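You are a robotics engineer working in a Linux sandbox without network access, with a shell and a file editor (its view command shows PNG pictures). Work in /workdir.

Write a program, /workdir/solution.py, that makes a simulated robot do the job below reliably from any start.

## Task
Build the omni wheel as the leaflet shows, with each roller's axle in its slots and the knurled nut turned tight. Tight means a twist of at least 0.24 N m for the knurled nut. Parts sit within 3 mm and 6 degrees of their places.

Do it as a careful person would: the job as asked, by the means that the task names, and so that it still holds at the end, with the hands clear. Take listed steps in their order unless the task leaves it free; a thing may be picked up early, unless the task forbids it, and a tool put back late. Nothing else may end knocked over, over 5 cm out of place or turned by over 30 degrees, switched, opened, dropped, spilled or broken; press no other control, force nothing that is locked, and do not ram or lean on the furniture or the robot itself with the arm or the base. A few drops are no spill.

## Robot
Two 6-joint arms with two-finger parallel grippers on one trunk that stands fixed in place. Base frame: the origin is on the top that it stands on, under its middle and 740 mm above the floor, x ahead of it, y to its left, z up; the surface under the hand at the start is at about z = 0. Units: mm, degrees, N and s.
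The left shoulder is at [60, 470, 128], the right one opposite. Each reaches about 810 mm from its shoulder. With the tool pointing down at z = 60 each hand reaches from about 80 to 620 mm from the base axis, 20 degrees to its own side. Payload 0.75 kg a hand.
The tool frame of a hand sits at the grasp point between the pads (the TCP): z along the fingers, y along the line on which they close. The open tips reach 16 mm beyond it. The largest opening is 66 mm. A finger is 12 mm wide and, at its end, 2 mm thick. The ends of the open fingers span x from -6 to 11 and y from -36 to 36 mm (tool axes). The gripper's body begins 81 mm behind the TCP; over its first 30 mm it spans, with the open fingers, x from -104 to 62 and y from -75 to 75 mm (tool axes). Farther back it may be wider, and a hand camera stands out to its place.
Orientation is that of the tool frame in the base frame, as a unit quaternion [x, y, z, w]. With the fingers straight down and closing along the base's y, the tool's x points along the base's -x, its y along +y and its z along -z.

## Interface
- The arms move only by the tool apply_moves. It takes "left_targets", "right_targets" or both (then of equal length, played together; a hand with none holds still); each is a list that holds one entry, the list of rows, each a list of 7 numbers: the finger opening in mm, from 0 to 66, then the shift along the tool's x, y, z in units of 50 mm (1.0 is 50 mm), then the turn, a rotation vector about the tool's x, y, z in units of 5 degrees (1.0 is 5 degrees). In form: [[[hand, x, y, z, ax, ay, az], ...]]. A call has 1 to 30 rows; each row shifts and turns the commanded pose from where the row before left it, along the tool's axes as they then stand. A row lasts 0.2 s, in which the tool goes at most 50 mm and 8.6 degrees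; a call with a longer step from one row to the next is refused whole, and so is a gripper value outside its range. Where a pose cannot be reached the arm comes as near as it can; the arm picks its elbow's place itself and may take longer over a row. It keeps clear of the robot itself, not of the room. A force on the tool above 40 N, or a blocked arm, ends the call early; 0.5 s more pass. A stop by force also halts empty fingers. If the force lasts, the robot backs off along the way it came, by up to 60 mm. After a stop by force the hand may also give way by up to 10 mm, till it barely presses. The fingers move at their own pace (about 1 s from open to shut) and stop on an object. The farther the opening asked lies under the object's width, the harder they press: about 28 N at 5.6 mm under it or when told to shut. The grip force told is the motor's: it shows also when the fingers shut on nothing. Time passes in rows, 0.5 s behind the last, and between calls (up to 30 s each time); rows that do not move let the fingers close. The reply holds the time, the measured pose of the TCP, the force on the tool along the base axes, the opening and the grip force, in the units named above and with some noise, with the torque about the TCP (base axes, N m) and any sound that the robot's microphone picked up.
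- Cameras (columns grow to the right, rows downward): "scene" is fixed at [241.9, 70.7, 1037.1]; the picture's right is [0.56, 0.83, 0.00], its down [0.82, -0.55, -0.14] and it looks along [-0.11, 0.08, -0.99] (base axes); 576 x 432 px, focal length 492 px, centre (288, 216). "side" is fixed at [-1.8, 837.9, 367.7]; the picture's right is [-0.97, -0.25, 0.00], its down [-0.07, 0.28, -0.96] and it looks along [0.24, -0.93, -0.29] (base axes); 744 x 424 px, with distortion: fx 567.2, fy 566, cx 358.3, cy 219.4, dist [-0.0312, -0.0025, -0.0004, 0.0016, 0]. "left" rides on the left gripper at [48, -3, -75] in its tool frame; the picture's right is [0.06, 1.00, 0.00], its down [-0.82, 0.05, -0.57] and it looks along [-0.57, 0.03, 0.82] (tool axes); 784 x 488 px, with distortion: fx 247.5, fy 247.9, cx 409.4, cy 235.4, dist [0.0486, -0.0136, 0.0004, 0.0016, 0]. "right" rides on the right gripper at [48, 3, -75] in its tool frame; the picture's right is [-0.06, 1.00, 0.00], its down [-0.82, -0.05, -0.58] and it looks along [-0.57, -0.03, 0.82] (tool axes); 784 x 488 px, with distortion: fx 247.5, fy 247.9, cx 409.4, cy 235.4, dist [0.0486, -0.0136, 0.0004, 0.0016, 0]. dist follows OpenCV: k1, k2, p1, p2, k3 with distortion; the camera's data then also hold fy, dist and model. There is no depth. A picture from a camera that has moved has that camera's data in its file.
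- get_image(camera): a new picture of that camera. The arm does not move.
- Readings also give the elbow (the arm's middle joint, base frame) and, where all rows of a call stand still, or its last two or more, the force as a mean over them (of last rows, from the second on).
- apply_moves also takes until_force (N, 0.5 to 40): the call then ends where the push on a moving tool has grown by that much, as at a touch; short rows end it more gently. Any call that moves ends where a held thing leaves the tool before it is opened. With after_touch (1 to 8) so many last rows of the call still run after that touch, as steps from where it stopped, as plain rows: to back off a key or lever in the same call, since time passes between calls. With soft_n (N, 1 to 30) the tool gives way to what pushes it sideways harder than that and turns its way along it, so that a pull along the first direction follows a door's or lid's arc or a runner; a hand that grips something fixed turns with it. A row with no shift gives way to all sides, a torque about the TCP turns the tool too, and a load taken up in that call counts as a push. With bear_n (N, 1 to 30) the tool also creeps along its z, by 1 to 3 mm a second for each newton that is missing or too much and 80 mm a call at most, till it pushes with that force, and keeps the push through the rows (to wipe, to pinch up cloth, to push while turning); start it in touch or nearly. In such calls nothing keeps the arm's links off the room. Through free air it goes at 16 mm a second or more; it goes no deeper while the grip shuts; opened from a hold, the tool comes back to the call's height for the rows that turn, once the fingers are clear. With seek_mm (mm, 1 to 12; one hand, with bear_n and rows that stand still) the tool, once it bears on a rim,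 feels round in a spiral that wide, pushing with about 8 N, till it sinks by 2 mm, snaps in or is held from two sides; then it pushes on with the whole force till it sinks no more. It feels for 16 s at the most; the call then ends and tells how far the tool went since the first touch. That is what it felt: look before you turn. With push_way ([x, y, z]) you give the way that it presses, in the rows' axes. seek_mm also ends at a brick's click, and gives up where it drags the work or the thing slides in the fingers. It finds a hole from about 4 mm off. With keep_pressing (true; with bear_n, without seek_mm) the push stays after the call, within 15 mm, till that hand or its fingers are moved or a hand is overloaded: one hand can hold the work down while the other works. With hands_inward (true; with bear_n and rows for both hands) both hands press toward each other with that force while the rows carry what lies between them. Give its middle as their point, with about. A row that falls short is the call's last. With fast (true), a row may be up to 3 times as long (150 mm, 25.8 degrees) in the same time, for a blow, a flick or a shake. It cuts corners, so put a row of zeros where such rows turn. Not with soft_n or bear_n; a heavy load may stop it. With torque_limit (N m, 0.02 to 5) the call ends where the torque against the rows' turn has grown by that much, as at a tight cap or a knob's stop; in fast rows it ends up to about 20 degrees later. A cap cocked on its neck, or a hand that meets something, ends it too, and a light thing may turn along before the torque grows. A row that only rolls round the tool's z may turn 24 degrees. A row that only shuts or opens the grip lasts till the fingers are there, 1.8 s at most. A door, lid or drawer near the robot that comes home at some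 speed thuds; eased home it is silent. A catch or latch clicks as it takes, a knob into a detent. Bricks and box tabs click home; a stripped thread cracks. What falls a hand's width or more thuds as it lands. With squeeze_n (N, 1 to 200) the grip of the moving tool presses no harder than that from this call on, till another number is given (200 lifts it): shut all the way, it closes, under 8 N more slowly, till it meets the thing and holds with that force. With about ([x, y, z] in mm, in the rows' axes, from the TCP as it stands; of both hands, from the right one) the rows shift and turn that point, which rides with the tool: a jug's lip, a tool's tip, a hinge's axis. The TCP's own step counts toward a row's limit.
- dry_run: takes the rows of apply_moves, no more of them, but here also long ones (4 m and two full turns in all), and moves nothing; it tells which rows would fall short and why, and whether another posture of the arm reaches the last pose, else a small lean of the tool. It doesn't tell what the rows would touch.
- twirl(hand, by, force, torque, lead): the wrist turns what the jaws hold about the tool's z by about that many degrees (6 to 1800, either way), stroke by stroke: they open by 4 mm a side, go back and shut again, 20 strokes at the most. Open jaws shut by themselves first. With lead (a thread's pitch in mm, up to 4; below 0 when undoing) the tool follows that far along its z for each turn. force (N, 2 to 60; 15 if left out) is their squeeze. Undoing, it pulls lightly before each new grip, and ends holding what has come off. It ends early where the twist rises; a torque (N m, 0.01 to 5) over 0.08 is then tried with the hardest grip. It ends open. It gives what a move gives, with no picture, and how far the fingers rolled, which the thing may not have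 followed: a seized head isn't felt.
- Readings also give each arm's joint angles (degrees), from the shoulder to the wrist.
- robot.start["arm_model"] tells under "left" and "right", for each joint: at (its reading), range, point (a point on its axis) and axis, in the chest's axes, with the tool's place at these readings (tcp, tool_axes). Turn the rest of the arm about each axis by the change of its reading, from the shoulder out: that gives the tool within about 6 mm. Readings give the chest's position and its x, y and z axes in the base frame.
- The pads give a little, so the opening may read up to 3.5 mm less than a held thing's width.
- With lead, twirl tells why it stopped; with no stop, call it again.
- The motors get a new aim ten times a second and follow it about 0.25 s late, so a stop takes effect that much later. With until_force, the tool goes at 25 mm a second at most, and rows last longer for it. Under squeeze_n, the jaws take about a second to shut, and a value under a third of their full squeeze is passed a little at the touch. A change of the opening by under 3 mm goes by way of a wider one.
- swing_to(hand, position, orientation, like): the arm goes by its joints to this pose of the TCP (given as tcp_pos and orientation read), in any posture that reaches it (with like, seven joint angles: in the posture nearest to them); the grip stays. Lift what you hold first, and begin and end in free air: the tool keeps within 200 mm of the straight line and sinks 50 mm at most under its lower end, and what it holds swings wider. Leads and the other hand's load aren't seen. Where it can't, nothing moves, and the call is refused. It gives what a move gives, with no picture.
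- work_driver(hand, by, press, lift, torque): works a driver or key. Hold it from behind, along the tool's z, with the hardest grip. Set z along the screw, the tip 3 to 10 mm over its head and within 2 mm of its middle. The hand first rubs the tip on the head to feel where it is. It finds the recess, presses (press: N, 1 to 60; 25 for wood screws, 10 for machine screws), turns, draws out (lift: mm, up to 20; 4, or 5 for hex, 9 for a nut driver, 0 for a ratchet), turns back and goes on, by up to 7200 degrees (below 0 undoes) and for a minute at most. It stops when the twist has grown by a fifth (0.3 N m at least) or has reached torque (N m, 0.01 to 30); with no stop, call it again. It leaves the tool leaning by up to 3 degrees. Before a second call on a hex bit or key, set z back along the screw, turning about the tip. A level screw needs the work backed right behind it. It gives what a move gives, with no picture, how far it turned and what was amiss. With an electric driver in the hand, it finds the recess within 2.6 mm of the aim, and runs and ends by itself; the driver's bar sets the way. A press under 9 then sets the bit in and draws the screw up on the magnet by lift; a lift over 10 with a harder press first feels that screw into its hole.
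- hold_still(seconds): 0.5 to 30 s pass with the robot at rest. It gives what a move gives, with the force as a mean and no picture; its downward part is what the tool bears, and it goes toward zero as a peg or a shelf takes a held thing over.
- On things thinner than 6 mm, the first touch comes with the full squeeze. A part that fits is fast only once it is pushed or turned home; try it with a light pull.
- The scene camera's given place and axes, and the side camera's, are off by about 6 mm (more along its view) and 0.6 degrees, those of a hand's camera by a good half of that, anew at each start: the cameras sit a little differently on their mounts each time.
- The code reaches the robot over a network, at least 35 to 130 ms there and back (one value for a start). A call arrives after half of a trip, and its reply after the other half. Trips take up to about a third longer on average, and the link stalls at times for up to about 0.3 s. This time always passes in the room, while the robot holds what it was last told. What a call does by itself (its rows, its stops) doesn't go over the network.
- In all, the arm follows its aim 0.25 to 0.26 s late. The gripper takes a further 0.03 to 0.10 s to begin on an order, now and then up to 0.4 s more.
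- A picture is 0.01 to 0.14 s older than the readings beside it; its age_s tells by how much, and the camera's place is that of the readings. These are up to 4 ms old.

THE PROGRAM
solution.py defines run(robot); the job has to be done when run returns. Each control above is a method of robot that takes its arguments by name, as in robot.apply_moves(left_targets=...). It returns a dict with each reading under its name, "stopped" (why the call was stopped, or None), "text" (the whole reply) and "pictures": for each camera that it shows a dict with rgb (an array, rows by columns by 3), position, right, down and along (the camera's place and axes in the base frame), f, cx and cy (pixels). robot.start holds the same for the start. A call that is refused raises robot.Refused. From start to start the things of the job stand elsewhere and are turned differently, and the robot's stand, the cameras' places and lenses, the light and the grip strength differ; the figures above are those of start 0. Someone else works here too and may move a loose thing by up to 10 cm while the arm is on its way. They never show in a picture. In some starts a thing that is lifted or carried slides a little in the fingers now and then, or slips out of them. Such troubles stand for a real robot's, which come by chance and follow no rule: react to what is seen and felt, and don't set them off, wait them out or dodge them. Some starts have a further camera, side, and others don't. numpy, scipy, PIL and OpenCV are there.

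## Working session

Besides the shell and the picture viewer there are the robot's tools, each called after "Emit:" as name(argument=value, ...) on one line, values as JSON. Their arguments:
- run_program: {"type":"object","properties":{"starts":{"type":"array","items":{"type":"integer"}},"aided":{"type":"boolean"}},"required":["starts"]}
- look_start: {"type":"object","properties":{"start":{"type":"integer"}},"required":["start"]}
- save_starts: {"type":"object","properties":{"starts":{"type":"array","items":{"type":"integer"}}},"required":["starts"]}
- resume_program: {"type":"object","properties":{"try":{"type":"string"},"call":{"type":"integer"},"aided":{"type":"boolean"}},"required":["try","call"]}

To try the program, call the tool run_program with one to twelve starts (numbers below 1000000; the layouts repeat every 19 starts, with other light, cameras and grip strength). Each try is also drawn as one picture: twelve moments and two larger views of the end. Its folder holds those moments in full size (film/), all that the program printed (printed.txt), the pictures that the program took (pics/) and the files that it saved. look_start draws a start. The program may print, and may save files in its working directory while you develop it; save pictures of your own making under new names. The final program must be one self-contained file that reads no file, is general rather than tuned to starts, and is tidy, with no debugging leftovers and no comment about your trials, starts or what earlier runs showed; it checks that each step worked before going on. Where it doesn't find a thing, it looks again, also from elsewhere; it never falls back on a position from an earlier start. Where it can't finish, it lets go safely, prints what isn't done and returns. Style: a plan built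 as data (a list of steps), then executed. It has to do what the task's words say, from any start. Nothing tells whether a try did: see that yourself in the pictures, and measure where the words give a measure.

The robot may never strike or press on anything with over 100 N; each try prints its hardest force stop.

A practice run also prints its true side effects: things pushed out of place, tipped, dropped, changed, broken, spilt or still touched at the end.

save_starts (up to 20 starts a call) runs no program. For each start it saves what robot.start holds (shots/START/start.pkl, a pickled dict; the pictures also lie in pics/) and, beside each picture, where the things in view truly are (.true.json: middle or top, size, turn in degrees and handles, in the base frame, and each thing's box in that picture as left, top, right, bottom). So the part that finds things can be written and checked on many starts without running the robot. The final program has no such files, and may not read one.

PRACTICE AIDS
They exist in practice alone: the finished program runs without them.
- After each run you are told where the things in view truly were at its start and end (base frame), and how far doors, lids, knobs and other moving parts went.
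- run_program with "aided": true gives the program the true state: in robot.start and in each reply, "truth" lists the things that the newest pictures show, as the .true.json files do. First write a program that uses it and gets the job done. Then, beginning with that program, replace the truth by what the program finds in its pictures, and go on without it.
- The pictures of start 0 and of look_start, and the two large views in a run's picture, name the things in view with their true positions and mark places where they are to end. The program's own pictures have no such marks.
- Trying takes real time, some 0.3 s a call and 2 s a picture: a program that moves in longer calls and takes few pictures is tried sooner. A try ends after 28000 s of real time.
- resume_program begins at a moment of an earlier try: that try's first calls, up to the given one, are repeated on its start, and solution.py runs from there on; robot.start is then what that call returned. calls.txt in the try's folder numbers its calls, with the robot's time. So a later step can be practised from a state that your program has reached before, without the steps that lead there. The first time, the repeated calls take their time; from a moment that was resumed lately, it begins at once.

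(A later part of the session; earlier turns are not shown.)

```bash
cd /workdir && wc -l src/*.py && cat src/e_arm.py
```

```text
  163 src/a_geometry.py
  304 src/b_vision.py
  139 src/c_search.py
  164 src/d_room.py
  286 src/e_arm.py
  318 src/f_bench.py
  426 src/g_job.py
   36 src/h_plan.py
 1836 total
# ---------------------------------------------------------------------------- one arm

MOUNT = {"left": from_six([48.0, -3.1, -74.7, -28.1, -26.45, 83.6]),
         "right": from_six([48.0, 2.7, -74.0, -26.85, -28.53, 90.19])}
WIDE = 66.0
FINGERTIP = (8.0, 0.0, TIP)
# Per joint: the lead of the command at which it rests, the play of its friction, its give in degrees per N m.
LEAD_MIDDLE = np.array([0.0, -1.5, 0.0, 0.0, -0.1, 0.0])
LEAD_PLAY = np.array([0.18, 1.15, 0.3, 0.2, 0.25, 0.2])
GIVE = np.array([0.0, 0.36, 0.22, 0.0, 1.3, 0.0])
RESTING = np.array([0.03, 0.06, 0.05, 0.07, 0.07, 0.15])


class Setback(Exception):
    """A step did not go as meant."""


class Arm:
    """One arm with its hand camera.

    Poses given to it are true ones: the errors of the joints' readings (`offsets`) and of the
    camera's mount are learnt from pictures.  Friction holds each joint until its command leads
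    it by some angle, so long moves add these angles and fine ones are corrected as they go.
    """

    def __init__(self, robot, side):
        self.robot, self.side = robot, side
        self.mount, self.mount_known = MOUNT[side], False
        self.offsets, self.swung = np.zeros(6), 0
        self.partner = self.load = self.held = None
        self.restart(robot.start)
        self.lost = True
        self.grip = min(self.opening, WIDE)

    def read(self, reply):
        """Takes the readings; the TCP's reading refines the coarser ones of the joints."""
        self.reply = reply
        self.told = pose(Rotation.from_quat(reply[self.side + "_orientation"]).as_matrix(),
                         reply[self.side + "_tcp_pos"])
        q = np.delete(np.array(reply[self.side + "_joint angles"], float), 2)
        self.q = q + np.linalg.pinv(self.slopes(q)) @ (self.told[:3, 3] - forward(self.side, q)[:3, 3])
        self.opening = reply[self.side + "_opening"]
        self.push = reply[self.side + "_ft_force"][2]
        self.twist = -reply[self.side + "_ft_torque"][2] * self.told[2, 2]

    def slopes(self, q):
        """How far the TCP goes for a degree of each joint."""
        place = forward(self.side, q)[:3, 3]
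        return np.stack([forward(self.side, q + 0.01 * e)[:3, 3] - place for e in np.eye(6)], 1) * 100

    def restart(self, reply):
        """After a stop the robot takes the measured pose as the commanded one."""
        self.read(reply)
        self.command, self.aim, self.lost = self.told, self.q, False

    def resume(self):
        """Commands the pose the arm is in, so that the rows start from a known one again."""
        T, q = self.told, self.q
        try:
            self.read(self.robot.swing_to(hand=self.side, position=T[:3, 3].tolist(),
                                          orientation=Rotation.from_matrix(T[:3, :3]).as_quat().tolist(),
                                          like=list(self.reply[self.side + "_joint angles"])))
        except self.robot.Refused:
            pass
        self.command, self.aim, self.lost = T, q, False

    @property
    def pose(self):
        return forward(self.side, self.q + self.offsets)

    @property
    def roll(self):
        return to_polar(self.side, self.pose)[5]

    def in_step(self):
        """Whether the arm has followed its command."""
        return not self.lost and (np.abs(self.aim - self.q - LEAD_MIDDLE) - LEAD_PLAY).max() < 1.5

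    def grips(self, width):
        return width - 5.5 < self.opening < width + 2.5

    def joints(self, T):
        return inverse(self.side, T) - self.offsets

    def leaning(self, place, lean):
        """Joint angles that put the shut fingers' end at a place, with the hand leaning in the arm's own plane."""
        def angles(x):
            return np.array([x[0], x[1], x[2], 0, 180 - lean - x[1] - x[2], 0])

        return angles(least_squares(lambda x: carry(forward(self.side, angles(x) + self.offsets), FINGERTIP) - place,
                                    (55, 10, 115)).x)

    def look(self):
        data = self.robot.get_image(camera=self.side)["pictures"][self.side]
        picture = Picture(data, self.pose @ self.mount)
        picture.hide(fingers(self.opening), self.pose)
        return picture

    def rows(self, aims):
        """Rows that lead the commanded pose through these joint angles."""
        rows = []
        for aim in aims:
            start = self.command
            whole = to_six(inv(start) @ forward(self.side, aim))
            parts = max(1, math.ceil(norm(whole[:3]) / 48), math.ceil(norm(whole[3:]) / 8.4))
            for k in range(1, parts + 1):
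                T = start @ from_six(whole * k / parts)
                step = to_six(inv(self.command) @ T)
                rows.append([float(self.grip)] + (step[:3] / 50).tolist() + (step[3:] / 5).tolist())
                self.command = T
            self.aim = np.array(aim)
        return rows

    def still(self, count=1):
        return [[float(self.grip)] + [0.0] * 6 for _ in range(count)]

    def play(self, rows, **limits):
        """Sends rows and tells whether they ended at a torque limit; any other stop is a setback."""
        for i in range(0, len(rows), 30):
            self.read(self.robot.apply_moves(**{self.side + "_targets": [rows[i:i + 30]]}, **limits))
            self.lost |= "out of reach" in self.reply["text"]
            if self.reply["stopped"]:
                for arm in (self, self.partner):
                    arm.restart(self.reply)
                if limits and "torque" in self.reply["stopped"]:
                    return True
                raise Setback(self.reply["stopped"])
        return False

        self.grip = min(opening, WIDE)
        self.play(self.still())

    def let_go(self, wider):
        self.set_grip(self.opening + wider)
        self.load = self.held = None

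    def follow(self, path, rest=0):
        """Moves through joint angles, one to a row, leading each joint by its friction."""
        path = np.vstack([self.q, path])
        lead, aims = self.aim - self.q, []
        for i in range(1, len(path)):
            ahead = path[min(i + 2, len(path) - 1)] - path[i - 1]
            resting = np.clip(lead, LEAD_MIDDLE - LEAD_PLAY, LEAD_MIDDLE + LEAD_PLAY)
            wanted = np.where(np.abs(ahead) > RESTING, LEAD_MIDDLE + np.sign(ahead) * LEAD_PLAY, resting)
            if i == 1 and np.abs(wanted - lead).max() > 0.5:
                aims += [path[0] + lead + (wanted - lead) * part for part in (0.6, 0.9)]
            lead = wanted
            aims.append(path[i] + lead)
        self.play(self.rows(aims) + self.still(rest))

    def line(self, target, step):
        """Joint angles along the straight way to a pose."""
        start = self.pose
        whole = to_six(inv(start) @ target)
        count = max(1, math.ceil(norm(whole[:3]) / step), math.ceil(norm(whole[3:]) / min(step, 8.0)))
        return np.array([self.joints(start @ from_six(whole * k / count)) for k in range(1, count + 1)])

    def glide(self, target, step, rest=0):
        """A straight move."""
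        self.follow(self.line(target, step), rest)

    def sweep(self, q):
        """A move by the joints."""
        self.follow(np.linspace(self.q, q, max(9, math.ceil(np.abs(q - self.q).max() / 5)))[1:])

    def creep(self, path):
        """A short move through joint angles that leaves the joints' leads as they are."""
        self.play(self.rows(path + self.aim - self.q))

    def miss(self, target):
        """Where the TCP is in the target's frame."""
        return (inv(target) @ self.pose)[:3, 3]

    def steer(self, above, height, share, step):
        """Joint angles, one to a row, that lead down to the pose above(height) and by this share sideways to it.

        Sideways they go by the swing and the wrist alone, so shoulder and elbow never turn back across their friction.
        """
        target = above(height)
        way = (target - above(height + 1))[:3, 3]
        across = np.eye(3) - np.outer(way, way)
        error = (target - self.pose)[:3, 3]
        q = self.joints(shift(*way * max(error @ way, 0)) @ self.pose)
        slopes = across @ self.slopes(q + self.offsets)[:, [0, 4]]
        q[[0, 4]] += share * np.linalg.lstsq(slopes, across @ error, rcond=None)[0]
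        roll = to_six(inv(forward(self.side, q + self.offsets)) @ target)[5]
        q[5] += SIGN[self.side] * share * roll * (abs(roll) > 0.3)
        return np.linspace(self.q, q, math.ceil(norm(error) / step) + 1)[1:]

    def lower(self, above, height):
        """The coarse start of a descent, which also takes up the joints' friction."""
        path = self.steer(above, height, 1.0, 7)
        self.swung = np.sign(path[-1, 0] - self.q[0])
        self.follow(path)

    def nudge(self, above, height):
        """A fine step of a descent; returns how far the hand has stayed behind."""
        path = self.steer(above, height, 0.5, 2)
        swing = path[-1, 0] - self.q[0]
        if abs(swing) > 0.04 and np.sign(swing) != self.swung:
            self.swung = np.sign(swing)
            path[:, 0] += 1.2 * self.swung * LEAD_PLAY[0]
        self.creep(path)
        return (self.pose - above(height))[:3, 3] @ (above(height + 1) - above(height))[:3, 3]

    def descend(self, above, heights, gate=None, within=1.7):
        """Nudges down through the poses above(height) and tells whether the hand got to the last.

        It stops where something is in its way, and at the gate's height if it is not within so much of its line.
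        """
        lag = 0.0
        for height in (*heights, heights[-1], heights[-1]):
            behind = self.nudge(above, height)
            lag = max(lag + behind - 1, 0)
            if height == heights[-1] and behind < 1.2:
                break
            if lag > 14 or behind > 2 and self.push > 14 or height == gate and norm(self.miss(above(height))[:2]) > within:
                return False
        return behind < 2

    def back_off(self, slowly, then):
        """Draws the hand back along its fingers, first slowly."""
        start = self.pose
        self.glide(start @ shift(z=-slowly), 4)
        if not self.load:
            self.grip = WIDE
        self.glide(start @ shift(z=-slowly - then), 15, rest=1)

    def press(self, force):
        """Pushes down with so many newtons through the joints' give; with none, the arm just bears itself."""
        give = -force * GIVE * np.degrees(self.slopes(self.q)[2]) / 1000
        aim = self.q + LEAD_MIDDLE + give + np.clip(5 * give, -LEAD_PLAY, LEAD_PLAY)
        self.play(self.rows(np.linspace(self.aim, aim, 4)[1:]))

    def turn(self, by, step=24.0, rest=0, **limits):
        """Rolls the hand about its fingers, clockwise as seen from behind."""
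        count = max(1, math.ceil(abs(by) / step))
        self.command = self.command @ pose(rz(by))
        self.aim = self.aim + [0, 0, 0, 0, 0, SIGN[self.side] * by]
        return self.play([[float(self.grip), 0, 0, 0, 0, 0, by / count / 5]] * count + self.still(rest), **limits)

    def calibrate_mount(self):
        """Finds how the camera sits from the open fingers' ends."""
        picture, tool, shape = self.look(), self.pose, fingers(self.opening)
        picture.hidden[:] = 0
        picture.hide(Shape("black", shape.others), tool, 12)
        others = [tool @ pose(None, self.mount[:3, :3] @ (x, y, z)) for z in np.arange(-12, 12.1, 3)
                  for x in np.arange(-9, 9.1, 1) for y in np.arange(-9, 9.1, 1)]
        guess = best_guess(picture, shape, tool, others)
        fit = fit_shape(picture, shape, guess, (4, 4, 5, 0.3, 0.3, 0.3), (6, 4, 3, 2), tool)
        if fit.good(90, 0.7):
            self.mount, self.mount_known = inv(fit.pose) @ picture.camera, True


def calibrate_joints(arms, views):
    """Finds the joints' offsets from views (arm, readings, pose in the tool's frame) of one hub lying still.

    Returns the hub's pose; raises a setback where the views do not agree.
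    """
    arm, q, seen = views[0]
    first = flat(forward(arm.side, q + arm.offsets) @ seen)

    def split(x):
        return dict(zip(arms, x[:12].reshape(2, 6))), first @ from_six([x[12], x[13], 0, 0, 0, x[14]])

    def misses(x):
        offsets, hub = split(x)
        rows = np.array([to_six(inv(hub) @ like(forward(arm.side, q + offsets[arm]) @ seen, hub))
                         for arm, q, seen in views])
        return np.r_[(rows / (0.3, 0.3, 0.25, 0.6, 0.6, 0.15)).ravel(), x[:12] / np.tile((1, 0.7, 0.8, 3, 2, 3.5), 2)]

    solved = least_squares(misses, np.r_[arms[0].offsets, arms[1].offsets, 0, 0, 0])
    if np.abs(solved.fun).max() > 6:
        raise Setback("the views of the lower hub do not agree")
    offsets, hub = split(solved.x)
    for arm in arms:
        arm.offsets = offsets[arm]
    return hub


def like(hub, other):
    """A hub's pose, turned by whole sixths to lie nearest the other."""
    return max((hub @ pose(rz(60 * k)) for k in range(6)), key=lambda T: T[:3, 0] @ other[:3, 0])
```

```bash
cd /workdir && cat src/f_bench.py
```

```text
# ---------------------------------------------------------------------------- the bench

PARKED = (0.0, 210.0, 250.0, 0.0, 0.0, 0.0)


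class Bench:
    """What lies where on the table, and how the arms get about, pick up and put down in it."""

    def __init__(self, robot):
        self.robot = robot
        self.arms = left, right = Arm(robot, "left"), Arm(robot, "right")
        left.partner, right.partner = right, left
        self.leaflet, self.bin, self.scene_error = None, [], np.zeros(3)
        self.parts, self.empty_places, self.failed_holds = [], [], []
        self.seated, self.covered, self.nut_height = set(), False, None
        self.inspected = False

    # ------------------------------------------------------------------------ what is where

    def known(self, kind):
        return [part for part in self.parts if part.kind is kind]

    @property
    def hub(self):
        """The lower hub's pose."""
        return next((part.pose for part in self.known(A_LOWER_HUB)), None)

    @hub.setter
    def hub(self, T):
        part = Part(A_LOWER_HUB, flat(T if self.hub is None else like(T, self.hub)))
        self.parts = [other for other in self.parts if other.kind is not A_LOWER_HUB] + [part]

    def fixtures(self):
        leaflet = [] if self.leaflet is None else [placed(LEAFLET_BALLS, self.leaflet)]
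        return np.vstack([ROBOT_BALLS, WALL_BALLS, *leaflet, *(rod((x, y, 15), (x, y, 115), 18) for x, y in self.bin)])

    def obstacles(self, *but):
        """All that stands on the table, but for these parts and kinds of parts."""
        parts = [part for part in self.parts if part not in but and part.kind not in but]
        if any(part.kind is A_LOWER_HUB for part in parts):
            parts += [Part(A_ROLLER, self.hub @ slot(k)) for k in self.seated]
            parts += [Part(AN_UPPER_HUB, self.hub @ shift(z=UPPER_SEAT))] if self.covered else []
            parts += [Part(A_NUT, self.hub @ shift(z=self.nut_height))] if self.nut_height else []
        return np.vstack([self.fixtures()] + [placed(part.kind.balls, part.pose) for part in parts])

    def nearest(self, T):
        return min(self.arms, key=lambda arm: to_polar(arm.side, T)[1])

    # ------------------------------------------------------------------------ looking

    def notice(self, picture, middle, reach):
        """Brings the parts within reach of middle up to date; returns those that the picture shows."""
        if self.leaflet is not None:
            picture.hide(LEAFLET, self.leaflet, 2)
        where = picture, middle, reach
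        hub = None if self.covered else find_hub(picture, A_LOWER_HUB.shape, middle, reach)
        if not hub and len(self.seated) == 6 and not self.inspected:
            hub = find_hub(picture, WHEEL, middle, reach, UPPER_SEAT)
        if hub:
            moved = self.inspected and apart(hub.pose, self.hub) > 10
            self.hub = hub.pose
            if moved:
                raise Setback("the lower hub is not where it was")
        fits = [(A_HOLDER, find_holder(*where))]
        if not self.covered:
            fits.append((AN_UPPER_HUB, find_hub(picture, UPPER_HUB, middle, reach)
                         or find_hub(picture, UPPER_HUB, middle, reach, UPPER_SEAT)))
            fits += [(A_ROLLER, fit) for fit in find_rollers(*where) if self.may_be_loose_roller(picture, fit)]
        if not self.nut_height:
            fits.append((A_NUT, find_nut(*where) or find_nut(*where, AXLE_HEIGHT + ROLLER_RADIUS)))
        seen = [Part(kind, lying(kind, fit.pose, picture.camera[:3, 3])) for kind, fit in fits if fit]

        def outdated(part):
            if part.kind is not A_ROLLER:
                return any(new.kind is part.kind for new in seen)
            in_view = picture.at(carry(part.pose, floor_grid((0, 0), 20, 0, 10)), "light")[0].all()
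            return (in_view and norm(part.pose[:2, 3] - middle) < reach
                    or any(new.kind is A_ROLLER and apart(new.pose, part.pose) < 18 for new in seen))

        self.parts = seen + [part for part in self.parts if not outdated(part)]
        return seen + (self.known(A_LOWER_HUB) if hub else [])

    def may_be_loose_roller(self, picture, fit):
        """Sorts out the rollers in their slots, and dark patches on the robot or beyond the arms' reach."""
        place, fixtures = fit.pose[:3, 3], self.fixtures()
        from_afar = norm(place - picture.camera[:3, 3]) > 250
        if from_afar and (fit.share < 0.72 or any(apart(fit.pose, T) < 20 for T in self.empty_places)):
            return False
        if self.hub is not None and any(apart(fit.pose, self.hub @ slot(k)) < 16 for k in self.seated):
            return False
        return (place[0] > -160 and 110 < to_polar(self.nearest(fit.pose).side, fit.pose)[1] < 660
                and (np.linalg.norm(fixtures[:, :3] - place, axis=1) - fixtures[:, 3]).min() > 0)

    def overlook(self):
        """Parks both arms and takes in the whole table with the scene camera."""
        for arm in self.arms:
            self.park(arm)
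        picture = Picture(self.robot.get_image(camera="scene")["pictures"]["scene"])
        picture.camera = shift(*self.scene_error) @ picture.camera
        leaflet = find_leaflet(picture)
        self.leaflet = self.leaflet if leaflet is None else leaflet
        self.bin = find_bin(picture) or find_bin(self.arms[0].look())
        self.parts = self.known(A_LOWER_HUB) + self.known(A_HOLDER)
        return self.notice(picture, TABLE_MIDDLE, TABLE_REACH)

    def search(self, kind):
        """Looks for a part: with the scene camera, then with the hands' cameras from all over the table."""
        seen = self.overlook()
        for radius, arm, swing in itertools.product((220, 400), self.arms, (15, 50, 80, 110)):
            if any(part.kind is kind for part in seen) and (self.leaflet is not None or radius > 220):
                return
            T = from_polar(arm.side, (SIGN[arm.side] * swing, radius, 230, 0, 0, 0))
            if clearance(T, WIDE, self.obstacles()) >= 25:
                self.travel(arm, T)
                picture = arm.look()
                if self.leaflet is None:
                    self.leaflet = find_leaflet(picture)
                seen += self.notice(picture, carry(T, (-50, 0, 0))[:2], 190)
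        if not any(part.kind is kind for part in seen):
            self.empty_places = []
            raise Setback("no %s is to be seen" % kind.name)

    def viewpoint(self, arm, T, roll, height, ahead=0.0, aside=0.0, room=15.0):
        """A pose from which the hand's camera looks at T: as asked, else nearer the shoulder or higher."""
        swing, radius = to_polar(arm.side, T)[:2]
        obstacles = self.obstacles()
        for lift, pull in sorted(itertools.product((0, 35, 70), range(0, 260, 20)), key=sum):
            view = from_polar(arm.side, (swing, radius - pull, height + lift, 0, 0, roll)) @ shift(ahead, aside)
            if reaches(arm.side, view, 3) and clearance(view, WIDE, obstacles, arm.load) >= room:
                return view
        raise Setback("the %s hand cannot get a view" % arm.side)

    def see_load(self, arm, picture):
        """Finds where the part sits in the fingers, as it may have slid, and hides it from further fits."""
        best = Fit(None)
        turns = [ry(0), ry(12), ry(-12), rz(12), rz(-12)]
        for (x, z), turn in itertools.product(((0, 0), (0, 4), (4, 2), (-4, 2)), turns):
            guess = arm.pose @ pose(turn, (x, 0, z)) @ arm.held
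            best = max(best, fit_shape(picture, arm.load.shape, guess, arm.load.play, (8, 5, 3, 2)), key=lambda f: f.count)
            if best.good(30, 0.85):
                break
        if not best.good(25, 0.55):
            raise Setback("the %s is not to be seen in the fingers" % arm.load.name)
        arm.held = inv(arm.pose) @ best.pose
        picture.hide(arm.load.shape, best.pose, 2)

    # ------------------------------------------------------------------------ moving

    def move(self, arm, goal):
        """Takes the hand to a pose by a clear way."""
        obstacles = self.obstacles()
        for _ in range(3):
            if not arm.in_step():
                arm.resume()
            legs = route(arm.side, arm.pose, goal, lambda T: clearance(T, arm.grip, obstacles, arm.load))
            arm.follow([arm.joints(T) for poses in legs for T in poses] or [arm.q], rest=1)
            if arm.in_step():
                return
        raise Setback("the %s arm does not follow" % arm.side)

    def travel(self, arm, goal):
        """Moves one hand once the other is out of the way."""
        self.park(arm.partner)
        self.move(arm, goal)

    def is_parked(self, arm):
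        return norm(arm.pose[:3, 3] - from_polar(arm.side, PARKED)[:3, 3]) < 30

    def park(self, arm):
        """As long as the leaflet's place is unknown, the hand is first drawn in."""
        if self.is_parked(arm):
            return
        if self.leaflet is None:
            self.move(arm, from_polar(arm.side, (to_polar(arm.side, arm.pose)[0], *PARKED[1:5], arm.roll)))
        self.move(arm, from_polar(arm.side, PARKED))

    # ------------------------------------------------------------------------ picking up and putting down

    def best_hold(self, arm, part, obstacles, limit=np.inf):
        """The cheapest hold on a part, as a pose in the room, that the arm reaches with room for the hand."""
        obstacles = obstacles[np.linalg.norm(obstacles[:, :2] - part.pose[:2, 3], axis=1) < 300]
        best = None
        for hold in part.kind.holds:
            if hold.cost >= limit:
                break
            tool = part.pose @ hold.tool
            hover = tool @ shift(z=-HOVER)
            if not (reaches(arm.side, hover) and reaches(arm.side, tool)
                    and lowest_tip(tool, hold.opening) >= part.pose[2, 3] + part.kind.floor):
                continue
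            gap = min(clearance(hover, WIDE, obstacles),
                      *(clearance(tool @ shift(z=-back), hold.opening, obstacles) for back in (0, 8, 20, 40)))
            cost = (hold.cost + 1.5 * max(0.0, 4 - gap) + abs(inverse(arm.side, tool)[5]) / 400
                    + 3 * sum(apart(tool, T) < 5 and turn_between(tool, T) < 8 for T in self.failed_holds))
            if gap > -2.5 and cost < limit:
                best, limit = hold._replace(cost=cost, tool=tool), cost
        return best

    def likely_hold(self, arm, part):
        """A hold for a part whose neighbours may only be roughly known."""
        hold = self.best_hold(arm, part, self.obstacles(part))
        if hold:
            return hold
        hold = self.best_hold(arm, part, self.fixtures())
        return hold and hold._replace(cost=hold.cost + 20)

    def approach(self, arm, part):
        """Hovers over a part and sees it and its neighbours afresh; returns it with the hold to take."""
        hold = self.likely_hold(arm, part)
        for _ in range(3):
            if not hold:
                break
            hover, expected = hold.tool @ shift(z=-HOVER), part
            arm.grip = WIDE
            self.travel(arm, hover)
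            seen = self.notice(arm.look(), expected.pose[:2, 3], 120)
            part = min((new for new in seen if new.kind is expected.kind), default=None,
                       key=lambda new: apart(new.pose, expected.pose))
            if not part or apart(part.pose, expected.pose) > 30:
                self.empty_places.append(expected.pose)
                raise Setback("the %s is not where it was" % expected.kind.name)
            part.pose = max((part.pose @ pose(rz(turn)) for turn in (0, 180)), key=lambda T: T[:3, 0] @ expected.pose[:3, 0])
            hold = self.best_hold(arm, part, self.obstacles(part))
            if hold and apart(hold.tool @ shift(z=-HOVER), hover) < 12 and turn_between(hold.tool, hover) < 12:
                return part, hold
        if not hold:
            raise Setback("the %s hand has no room to grip the %s" % (arm.side, part.kind.name))
        self.travel(arm, hold.tool @ shift(z=-HOVER))
        return part, hold

    def take(self, arm, part, lift=HOVER):
        """Picks up a part and sees how it sits in the fingers."""
        part, hold = self.approach(arm, part)
        arm.grip = hold.opening
        arm.glide(hold.tool @ shift(z=-32), 10)
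        self.failed_holds.append(hold.tool)
        if not arm.descend(lambda height: hold.tool @ shift(z=-height), (25, 14, 6, 0), (25,), 1.0):
            raise Setback("the fingers do not get down to the %s" % part.kind.name)
        arm.set_grip(hold.width - 7.5)
        if not arm.grips(hold.width):
            raise Setback("the fingers did not close on the %s" % part.kind.name)
        arm.load, arm.held = part.kind, squared(inv(arm.pose) @ part.pose, part.kind)
        self.parts.remove(part)
        arm.back_off(min(lift, 25), max(lift - 25, 1))
        if not arm.grips(hold.width):
            raise Setback("the %s has slipped out" % arm.load.name)
        self.see_load(arm, arm.look())
        self.failed_holds.pop()

    def put_down(self, arm, T, lift=HOVER):
        """Lays the part in the hand on the table at the pose T."""
        def above(height):
            return shift(z=height) @ T @ inv(arm.held)

        self.travel(arm, above(lift))
        self.see_load_if_visible(arm)
        arm.glide(above(16), 8)
        arm.descend(above, (9, 4, 0))
        part = Part(arm.load, T)
        arm.let_go(12)
        self.parts.append(part)
        arm.back_off(25, HOVER - 25)
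        return part

    def see_load_if_visible(self, arm):
        with suppress(Setback):
            self.see_load(arm, arm.look())

    def lay_aside(self, arm, takers, *reserved):
        """Lays the part in the hand on a free spot where one of these arms gets a plain hold on it."""
        kind, obstacles = arm.load, np.vstack([self.obstacles(), *reserved])
        low = obstacles[obstacles[:, 2] - obstacles[:, 3] < 50]
        spots = [spot for spot in floor_grid(TABLE_MIDDLE, 320, kind.rest, 20).reshape(-1, 3) if 80 < spot[0] < 450
                 and any(norm(spot[:2] - shoulder(taker.side)[:2]) < 530 for taker in takers)]
        for spot in sorted(spots, key=lambda spot: norm(spot[:2] - arm.pose[:2, 3])):
            if (np.linalg.norm(low[:, :2] - spot[:2], axis=1) - low[:, 3]).min() < kind.bulk[0] + 25:
                continue
            for turn in sorted(range(-150, 181, 30), key=abs):
                T = pose(rz(heading(arm.pose @ arm.held) + turn), spot)
                way = [shift(z=height) @ T @ inv(arm.held) for height in (0, HOVER)]
                if (all(reaches(arm.side, tool, 3) and clearance(tool, WIDE, obstacles) > 10 for tool in way)
                        and any(self.best_hold(taker, Part(kind, T), obstacles, 1.0) for taker in takers)):
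                    return self.put_down(arm, T)
        raise Setback("there is no free spot for the %s" % kind.name)

    def fetch(self, kind, fitters):
        """Gets a part of this kind into the hand of one of these arms, by way of the table if need be.

        Parts that lie in the way at the hub come first, then those that only one arm can take.
        """
        if not self.known(kind):
            self.search(kind)
        choices = []
        for part in self.known(kind):
            costs = {arm: hold.cost for arm in self.arms for hold in [self.likely_hold(arm, part)] if hold}
            plain = [arm for arm, cost in costs.items() if cost < PLAIN]
            choices += [((apart(part.pose, self.hub) > 100, not (arm in plain and arm in fitters), len(plain),
                          round(cost / PLAIN) - (arm in fitters), self.is_parked(arm), apart(part.pose, self.hub)), arm, part)
                        for arm, cost in costs.items()]
        if not choices or not fitters:
            self.empty_places += [part.pose for part in self.known(kind)]
            raise Setback("no %s is within reach" % kind.name)
        _, arm, part = min(choices, key=lambda choice: choice[0])
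        self.take(arm, part)
        if arm not in fitters:
            part = self.lay_aside(arm, fitters)
            arm = arm.partner
            self.take(arm, part)
        return arm


def squared(held, kind):
    """How closing fingers set a part that lay so in the tool's frame: in their middle, a roller square to them."""
    if kind is A_ROLLER:
        held = pose(rz(-wrap(heading(held), 90)) @ held[:3, :3], held[:3, 3])
    return shift(y=-held[1, 3]) @ held
```

```bash
cd /workdir && cat src/g_job.py src/h_plan.py
```

```text
# ---------------------------------------------------------------------------- the job

# Views of the lower hub that tell the joints' offsets apart: roll, height, shift along the tool's x and y.
CALIBRATION_VIEWS = [(90, 140, 0, -90), (90, 140, 0, 40), (0, 150, 0, 90), (0, 150, 0, -90), (-90, 140, 0, 0), (0, 80, 0, 0)]
SLOT_OPENING, NUT_OPENING, NUT_GRIP = 33.0, 44.0, 26.0
STROKE, STROKE_PRESS, SNUG_TWIST = 150.0, 13.0, 0.15
# Twists beyond the wrist's own friction, in N m, with a margin over the 0.24 asked for; the roll that is free for them.
FULL_TWIST, ENOUGH_TWIST, TWIST_ROOM = 0.39, 0.31, 27.0
HELPER_LEANS, HELPER_PRESS = (54.0, 50.0), 20.0


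class Job(Bench):
    """The steps of the plan; each ends by checking what it has done."""

    def __init__(self, robot):
        super().__init__(robot)
        self.troubled = self.surveyed = self.calibrated = self.rollers_checked = self.snug = False
        self.twists = []

    # ------------------------------------------------------------------------ getting ready, also after a setback

    def set_back(self):
        self.troubled = True
        self.surveyed = self.inspected = self.rollers_checked = False

    def free_hands(self):
        """Lays down what a hand still holds and draws the hands up from the table."""
        for arm in self.arms:
            if arm.opening < arm.grip + 2:
                arm.load = None
            elif not arm.load:
                arm.let_go(8)
            if arm.pose[2, 3] < 80 + 30 * bool(arm.load):
                arm.back_off(25, max(55 + 30 * bool(arm.load) - arm.pose[2, 3], 1))
            if arm.load:
                self.see_load_if_visible(arm)
                self.lay_aside(arm, self.arms)
        self.troubled = False

    def give_up(self):
        """Leaves the hands empty and clear, as far as that can be done gently."""
        with suppress(Setback, self.robot.Refused):
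            self.free_hands()
        for arm in self.arms:
            with suppress(Setback, self.robot.Refused):
                if arm.load:
                    self.put_down(arm, flat(arm.pose @ arm.held, arm.load.rest))
                self.park(arm)

    def survey(self):
        self.search(A_LOWER_HUB)
        self.surveyed = True

    def calibrate(self):
        """Learns how the cameras sit and how far the joints' readings are off."""
        for arm, roll in itertools.product(self.arms, (0, 70, -70, 140, -140)):
            if not arm.mount_known:
                self.travel(arm, from_polar(arm.side, (*PARKED[:5], roll)))
                arm.calibrate_mount()
        if not all(arm.mount_known for arm in self.arms):
            raise Setback("the fingers are not to be seen")
        before, views, hub = self.hub, [], self.hub
        for arm in self.arms:
            for view in CALIBRATION_VIEWS:
                self.travel(arm, self.viewpoint(arm, hub, *view, room=25))
                fit = find_hub(arm.look(), LOWER_HUB, hub[:2, 3], 70)
                if fit and fit.good(60, 0.6):
                    views.append((arm, arm.q, inv(arm.pose) @ fit.pose))
                    hub = calibrate_joints(self.arms, views)
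            if sum(view[0] is arm for view in views) < 4:
                raise Setback("the %s camera does not see the lower hub well" % arm.side)
        self.scene_error += hub[:3, 3] - before[:3, 3]
        self.search(A_LOWER_HUB)
        if apart(self.hub, hub) > 6:
            self.scene_error[:] = 0
            raise Setback("the lower hub is not where it was")
        self.calibrated = True

    def inspect(self):
        """Sees from above how far the wheel is built; an upper hub that lies askew on it is taken off."""
        arm = self.nearest(self.hub)
        arm.grip = WIDE
        self.travel(arm, self.viewpoint(arm, self.hub, 0, 105, -15))
        picture, middle = arm.look(), self.hub[:2, 3]
        top = find_hub(picture, WHEEL, middle, 40, UPPER_SEAT)
        self.covered = bool(top) and is_seated_upper_hub(top.pose)
        if self.covered:
            self.hub = top.pose
            self.see_nut(picture)
        elif top and top.pose[2, 3] > 8:
            self.nut_height = None
            self.take(arm, Part(AN_UPPER_HUB, top.pose))
            self.lay_aside(arm, self.arms)
            return
        else:
            fit = find_hub(picture, A_LOWER_HUB.shape, middle, 40)
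            if not fit:
                raise Setback("the lower hub is not where it was")
            self.hub, self.nut_height = fit.pose, None
            self.seated = {k for k in range(6) if is_seated_roller(picture, like(fit.pose, self.hub) @ slot(k))}
            self.notice(picture, middle, 100)
        self.inspected, self.rollers_checked = True, len(self.seated) == 6

    # ------------------------------------------------------------------------ the lower hub

    def seats(self, arm, hub, held, obstacles, spare=0.0):
        """For each open slot that the arm can lay a roller into, held so: the roller's pose in the hub's frame."""
        seats = {}
        for k, turn in itertools.product(set(range(6)) - self.seated, (0, 180)):
            tool = hub @ slot(k) @ pose(rz(turn)) @ inv(held)
            if (tilt(tool) < 12 and lowest_tip(tool, SLOT_OPENING) > 0.5
                    and all(reaches(arm.side, T, spare) and clearance(T, SLOT_OPENING, obstacles) > spare - 0.5
                            for T in (tool, shift(z=25) @ tool, shift(z=55) @ tool))):
                seats.setdefault(k, []).append((abs(inverse(arm.side, tool)[5]), turn))
        return {k: slot(k) @ pose(rz(min(turns)[1])) for k, turns in seats.items()}

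    def open_slots(self, arm, hub, spare=0.0):
        return set(self.seats(arm, hub, inv(A_ROLLER.holds[0].tool), self.obstacles(A_LOWER_HUB, A_ROLLER), spare))

    def over_axis(self, arm, hub, roll, tip):
        """The upright tool on the wheel's axis with its fingertips at this height."""
        return from_polar(arm.side, (*to_polar(arm.side, hub)[:2], tip + TIP, 0, 0, roll))

    def workers(self, hub, spare=0.0):
        """The arms that can turn their hand freely over the wheel's axis, nearest first."""
        fixtures = self.fixtures()
        return [arm for arm in sorted(self.arms, key=lambda arm: to_polar(arm.side, hub)[1])
                if all(reaches(arm.side, T, spare) and clearance(T, NUT_OPENING, fixtures) > 5 + spare
                       for roll in range(-150, 151, 30) for tip in (40, 85) for T in [self.over_axis(arm, hub, roll, tip)])]

    def suits(self, hub, spare=0.0):
        """Whether the rest of the wheel can be built with the lower hub at this pose."""
        workers = self.workers(hub, spare)
        return (bool(workers) and all(self.nearest(part.pose) in workers for part in self.known(AN_UPPER_HUB))
                and len(self.seated.union(*(self.open_slots(arm, hub, spare) for arm in self.arms))) == 6)

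    def has_room(self):
        return self.covered or self.suits(self.hub)

    def move_hub(self):
        """Carries the lower hub by its bolt to the nearest place that suits."""
        arm, hub = self.nearest(self.hub), self.hub
        others = self.obstacles(A_LOWER_HUB, A_ROLLER)
        others = others[others[:, 2] - others[:, 3] < 50]
        rollers = [part.pose for part in self.known(A_ROLLER)]

        def cost(T):
            return apart(T, hub) + 40 * sum(apart(T, roller) < HUB_RADIUS + 30 for roller in rollers)

        sites = [pose(rz(heading(hub) + turn), place) for turn in (0, 20, -20)
                 for place in floor_grid(hub[:2, 3], 180, 0, 10).reshape(-1, 3)]
        site = next((T for T in sorted(sites, key=cost)
                     if (np.linalg.norm(others[:, :2] - T[:2, 3], axis=1) - others[:, 3]).min() > HUB_RADIUS + 20
                     and reaches(arm.side, self.over_axis(arm, T, 0, 85)) and self.suits(T, 3)), None)
        if site is None:
            raise Setback("there is no better place for the lower hub")
        for part in self.known(A_ROLLER):
            if apart(site, part.pose) < HUB_RADIUS + 30:
                taker = self.nearest(part.pose)
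                self.take(taker, part)
                self.lay_aside(taker, self.arms, placed(A_LOWER_HUB.balls, site))
                return
        self.inspected = False
        self.take(arm, self.known(A_LOWER_HUB)[0], 32)
        self.put_down(arm, like(site, arm.pose @ arm.held), 32)

    def see_hub(self, arm):
        """Fits the part in the hand and the lower hub, which must be about where it was."""
        picture = arm.look()
        self.see_load(arm, picture)
        fit = fit_near(picture, with_rollers(LOWER_HUB, self.seated), self.hub, (3, 3, 1, 0.5, 0.5, 3), 5)
        if not fit.good(40, 0.6):
            raise Setback("the lower hub is not where it was")
        self.hub = fit.pose

    # ------------------------------------------------------------------------ the rollers

    def add_roller(self):
        """Lays a roller into its slots; one that sits askew in the fingers is laid aside to be gripped anew."""
        fitters = [arm for arm in self.arms if self.open_slots(arm, self.hub)]
        arm = self.fetch(A_ROLLER, fitters)
        seats = self.seats(arm, self.hub, arm.held, self.obstacles())
        if not seats:
            self.lay_aside(arm, fitters)
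            return
        k = max(seats, key=lambda k: to_polar(arm.partner.side, self.hub @ seats[k])[1])

        def above(height):
            return shift(z=height) @ self.hub @ seats[k] @ inv(arm.held)

        self.travel(arm, above(55))
        for _ in range(3):
            self.see_hub(arm)
            arm.glide(above(30), 7)
            self.see_hub(arm)
            if k not in self.seats(arm, self.hub, arm.held, self.obstacles(), -1):
                raise Setback("the roller has slid in the fingers")
            if arm.descend(above, (24, 19, 15, 11, 7.5, 3.5, 0.3), (15, 7.5)):
                break
            arm.back_off(25, 20)
        else:
            raise Setback("the roller's axle does not go into its slots")
        arm.let_go(SLOT_OPENING - arm.opening)
        arm.back_off(25, 35)
        picture = arm.look()
        fit = fit_near(picture, with_rollers(LOWER_HUB, self.seated | {k}), self.hub, (3, 3, 1, 0.5, 0.5, 3), 5)
        if not (fit.good(40, 0.6) and is_seated_roller(picture, fit.pose @ slot(k))):
            raise Setback("the roller's axle is not in its slots")
        self.hub = fit.pose
        self.seated.add(k)

    # ------------------------------------------------------------------------ the upper hub

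    def add_upper_hub(self):
        """Lowers the upper hub over the bolt with its gaps over the rollers."""
        workers = self.workers(self.hub)
        arm = self.fetch(AN_UPPER_HUB, workers)
        if tilt(arm.held) > 5:
            self.lay_aside(arm, workers)
            return
        seat = min((pose(rz(60 * k), (0, 0, UPPER_SEAT)) for k in range(6)),
                   key=lambda T: abs(abs(inverse(arm.side, self.hub @ T @ inv(arm.held))[5]) - 90))

        def above(height):
            return shift(z=height) @ self.hub @ seat @ inv(arm.held)

        obstacles = self.obstacles()
        for _ in range(3):
            self.travel(arm, max((above(58) @ shift(y=aside) for aside in (95, -95)),
                                 key=lambda T: (reaches(arm.side, T), clearance(T, arm.grip, obstacles, arm.load) > 10,
                                                -to_polar(arm.side, T)[1])))
            self.see_hub(arm)
            self.travel(arm, above(62))
            arm.glide(above(48), 5)
            self.see_load(arm, arm.look())
            if arm.descend(above, (42, 37, 33, 29, 24, 17, 11, 7, 3, -0.3), (37, 33), 0.6):
                break
            arm.back_off(25, max(UPPER_SEAT + 35 - (arm.pose @ arm.held)[2, 3], 1))
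        else:
            raise Setback("the upper hub does not go down between the rollers")
        arm.let_go(14)
        arm.back_off(25, 35)
        top = find_hub(arm.look(), WHEEL, self.hub[:2, 3], 20, UPPER_SEAT)
        if not (top and is_seated_upper_hub(top.pose)):
            raise Setback("the upper hub is not seated")
        self.hub, self.covered = top.pose, True

    # ------------------------------------------------------------------------ the nut

    def see_wheel(self, picture):
        """Fits the covered wheel, which may have turned a little with the nut."""
        top = self.hub @ shift(z=UPPER_SEAT)
        guess = best_guess(picture, WHEEL, top, [top @ pose(rz(turn)) for turn in range(-30, 30, 3)])
        fit = fit_near(picture, WHEEL, guess, (3, 3, 2, 0.5, 0.5, 5), 5)
        if not (fit.good(50, 0.55) and is_seated_upper_hub(fit.pose)):
            raise Setback("the wheel is not where it was")
        self.hub = fit.pose
        picture.camera = shift(z=UPPER_SEAT - fit.pose[2, 3]) @ picture.camera

    def see_nut(self, picture):
        """Measures how high the nut sits on the bolt."""
        fit = max((fit_shape(picture, NUT, self.hub @ shift(z=z), (2, 2, 4, 1, 1, 0.01), (6, 4, 3, 2))
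                   for z in np.linspace(NUT_SEAT, BOLT_TOP, 3)), key=lambda fit: fit.count)
        on_bolt = fit.good(25, 0.5) and apart(fit.pose, self.hub) < 2.5
        self.nut_height = fit.pose[2, 3] if on_bolt else None
        if not on_bolt or self.nut_height > NUT_SEAT + 2:
            self.snug, self.twists = False, []

    def see_wheel_and_nut(self, arm):
        picture = arm.look()
        free = picture.hidden.copy()
        picture.hide(NUT, self.hub @ shift(z=self.nut_height), 6)
        self.see_wheel(picture)
        picture.hidden = free
        self.see_nut(picture)
        if not self.nut_height:
            raise Setback("the nut is not on the bolt")

    def start_nut(self):
        """Sets the nut on the bolt's end and gives it its first stroke."""
        workers = self.workers(self.hub) or [self.nearest(self.hub)]
        arm = self.fetch(A_NUT, workers)

        def above(height):
            return self.over_axis(arm, self.hub, -STROKE, BOLT_TOP + height - TIP) @ shift(*-arm.held[:3, 3])

        def check():
            picture = arm.look()
            self.see_load(arm, picture)
            self.see_wheel(picture)
            if tilt(arm.held) > 5 or norm(arm.held[:2, 3]) > 4.5:
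                raise Setback("the nut sits askew in the fingers")

        self.travel(arm, above(38))
        check()
        arm.glide(above(19), 6)
        check()
        arm.descend(above, (13, 8, 4, -0.5), (8, 4), 0.6)
        arm.load, self.nut_height = None, BOLT_TOP
        self.stroke(arm)

    def stroke(self, arm):
        """Turns the gripped nut with a light push till the wrist or the nut stops; tells whether the nut did."""
        arm.press(STROKE_PRESS)
        stopped = arm.turn(STROKE - arm.roll, torque_limit=SNUG_TWIST)
        arm.press(0)
        arm.set_grip(NUT_OPENING)
        self.see_wheel_and_nut(arm)
        return stopped

    def around_nut(self, arm, roll, back=0.0):
        """Brings the open fingers round the nut at this roll, clear of the upper hub."""
        def above(height):
            return self.over_axis(arm, self.hub, roll, max(NUT_SEAT + 6, self.nut_height + 3) + height) @ shift(-back)

        if apart(arm.pose, self.hub) > 6 or arm.pose[2, 3] > 72:
            arm.grip = WIDE
            self.travel(arm, above(45))
            self.see_wheel_and_nut(arm)
            arm.grip = NUT_OPENING + 6
            arm.glide(above(26), 6)
            arm.descend(above, (20, 12, 5, 0), (20,), 1.5)
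        arm.turn(roll - arm.roll)
        for _ in range(3):
            x, y, z = arm.miss(above(0))
            if math.hypot(x, y) < 1.8 and abs(z) < 2:
                return
            arm.glide(above(22), 6)
            arm.glide(above(13), 4)
            arm.descend(above, (8, 4, 0))
        raise Setback("the fingers do not get round the nut")

    def grip_nut(self, arm, grip):
        arm.set_grip(grip)
        if not arm.grips(2 * NUT_RADIUS):
            raise Setback("the fingers did not close on the nut")

    def nut_turner(self):
        return min(self.workers(self.hub) or [self.nearest(self.hub)], key=self.is_parked)

    def run_nut_down(self):
        """Strokes till the nut meets the upper hub; one that jams before that is turned back first."""
        arm, heights = self.nut_turner(), []
        while len(heights) < 4 or heights[-4] - heights[-1] > 1.5:
            self.around_nut(arm, -STROKE)
            self.grip_nut(arm, NUT_GRIP)
            stopped = self.stroke(arm)
            heights.append(self.nut_height)
            if self.nut_height < NUT_SEAT + 1.5 and (stopped or len(heights) > 1 and heights[-2] - heights[-1] < 0.4):
                self.snug = True
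                return
            if stopped:
                self.around_nut(arm, STROKE)
                self.grip_nut(arm, NUT_GRIP)
                arm.turn(-STROKE)
                arm.set_grip(NUT_OPENING)
        raise Setback("the nut does not go down")

    def is_tight(self):
        """The first rounds go for the full twist; if the fingers keep slipping short of it, less will do."""
        return max(self.twists, default=0) >= (FULL_TWIST if len(self.twists) < 3 else ENOUGH_TWIST)

    def tighten(self):
        """One hand holds the wheel down by a spoke while the other twists the nut, in small steps."""
        arm = self.nut_turner()
        facing = wrap(to_polar(arm.side, self.hub)[0] - to_polar(arm.partner.side, self.hub)[0])
        self.around_nut(arm, max(facing - TWIST_ROOM - 6, -STROKE), 2)
        arm.turn(6, 1.0)
        friction, twist = max(arm.twist, 0.03), 0.0
        self.grip_nut(arm, 0)
        with self.holding_down(arm.partner):
            for _ in range(round((min(facing + TWIST_ROOM, 160) - arm.roll) / 2.5)):
                arm.turn(2.5, 1.0, rest=3)
                if arm.grips(2 * NUT_RADIUS) and lowest_tip(arm.pose, arm.opening) > NUT_SEAT + 2:
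                    twist = max(twist, arm.twist - friction)
                if twist >= FULL_TWIST:
                    break
            arm.press(0)
            arm.set_grip(NUT_OPENING)
        self.twists.append(twist)
        self.see_wheel_and_nut(arm)

    @contextmanager
    def holding_down(self, arm):
        """The shut fingers lean in from their shoulder's side and press on the nearest spoke."""
        place = min((carry(self.hub @ pose(rz(30 + 60 * k)), (51, 0, UPPER_SEAT + 8)) for k in range(6)),
                    key=lambda place: norm(place - shoulder(arm.side)))
        back = (shoulder(arm.side) - place) * [1, 1, 0]
        back /= norm(back)
        obstacles = self.obstacles(A_LOWER_HUB)
        lean = max(HELPER_LEANS, key=lambda lean: min(
            clearance(forward(arm.side, arm.leaning(place, lean) + arm.offsets), 0, obstacles), 8))
        way = [arm.leaning(place + 140 * back + 110 * UP, 0), arm.leaning(place + 60 * back + 80 * UP, lean),
               arm.leaning(place + 22 * UP, lean)]
        arm.grip = 0.0
        self.move(arm, forward(arm.side, way[0] + arm.offsets))
        try:
            for q in way[1:]:
                arm.sweep(q)
            for height in (12, 5, -1, -4):
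                arm.creep(np.linspace(arm.q, arm.leaning(place + height * UP, lean), 5)[1:])
            arm.press(HELPER_PRESS)
            if abs(carry(arm.pose, FINGERTIP)[2] - place[2]) > 5:
                raise Setback("the helping hand has missed the spoke")
            yield
        finally:
            for q in way[::-1]:
                arm.sweep(q)
            arm.grip = WIDE

    def clear_hands(self):
        for arm in self.arms:
            if arm.pose[2, 3] < 80:
                arm.back_off(25, 25)
            self.park(arm)


def is_seated_roller(picture, seat):
    fit = fit_shape(picture, ROLLER, seat, (2, 2, 3, 0.01, 4, 4), (5, 4, 3, 2))
    return fit.good(15, 0.5) and bool((np.abs(to_six(inv(seat) @ fit.pose)) < (2.2, 1.5, 2.5, 90, 5, 3)).all())


def is_seated_upper_hub(T):
    return abs(T[2, 3] - UPPER_SEAT - 0.5) < 2.0 and tilt(T) < 2.5


# ---------------------------------------------------------------------------- the plan

Step = namedtuple("Step", "name done action tries")

PLAN = [
    Step("free the hands", lambda job: not job.troubled, Job.free_hands, 30),
    Step("find the parts", lambda job: job.surveyed, Job.survey, 24),
    Step("calibrate the arms", lambda job: job.calibrated, Job.calibrate, 4),
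    Step("look the wheel over", lambda job: job.inspected, Job.inspect, 30),
    Step("give the lower hub room", Job.has_room, Job.move_hub, 6),
    *(Step("lay roller %d in its slots" % count, lambda job, count=count: len(job.seated) >= count, Job.add_roller, 8)
      for count in range(1, 7)),
    Step("check the rollers", lambda job: job.rollers_checked, Job.inspect, 6),
    Step("put on the upper hub", lambda job: job.covered, Job.add_upper_hub, 6),
    Step("start the nut", lambda job: job.nut_height, Job.start_nut, 6),
    Step("run the nut down", lambda job: job.snug, Job.run_nut_down, 5),
    Step("tighten the nut", Job.is_tight, Job.tighten, 7),
    Step("clear the hands", lambda job: all(map(job.is_parked, job.arms)), Job.clear_hands, 3),
]


def run(robot):
    """Always takes the first step that is not done, so whatever a setback has undone is done again."""
    job, tries = Job(robot), Counter()
    while step := next((step for step in PLAN if not step.done(job)), None):
        tries[step.name] += 1
        if tries[step.name] > step.tries:
            print("Not done: %s, and the steps after it." % step.name)
            job.give_up()
            return
        try:
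            step.action(job)
        except (Setback, robot.Refused) as setback:
            print("Setback (%s): %s" % (step.name, setback))
            job.set_back()
    print("The wheel is built and its nut is tight.")
```

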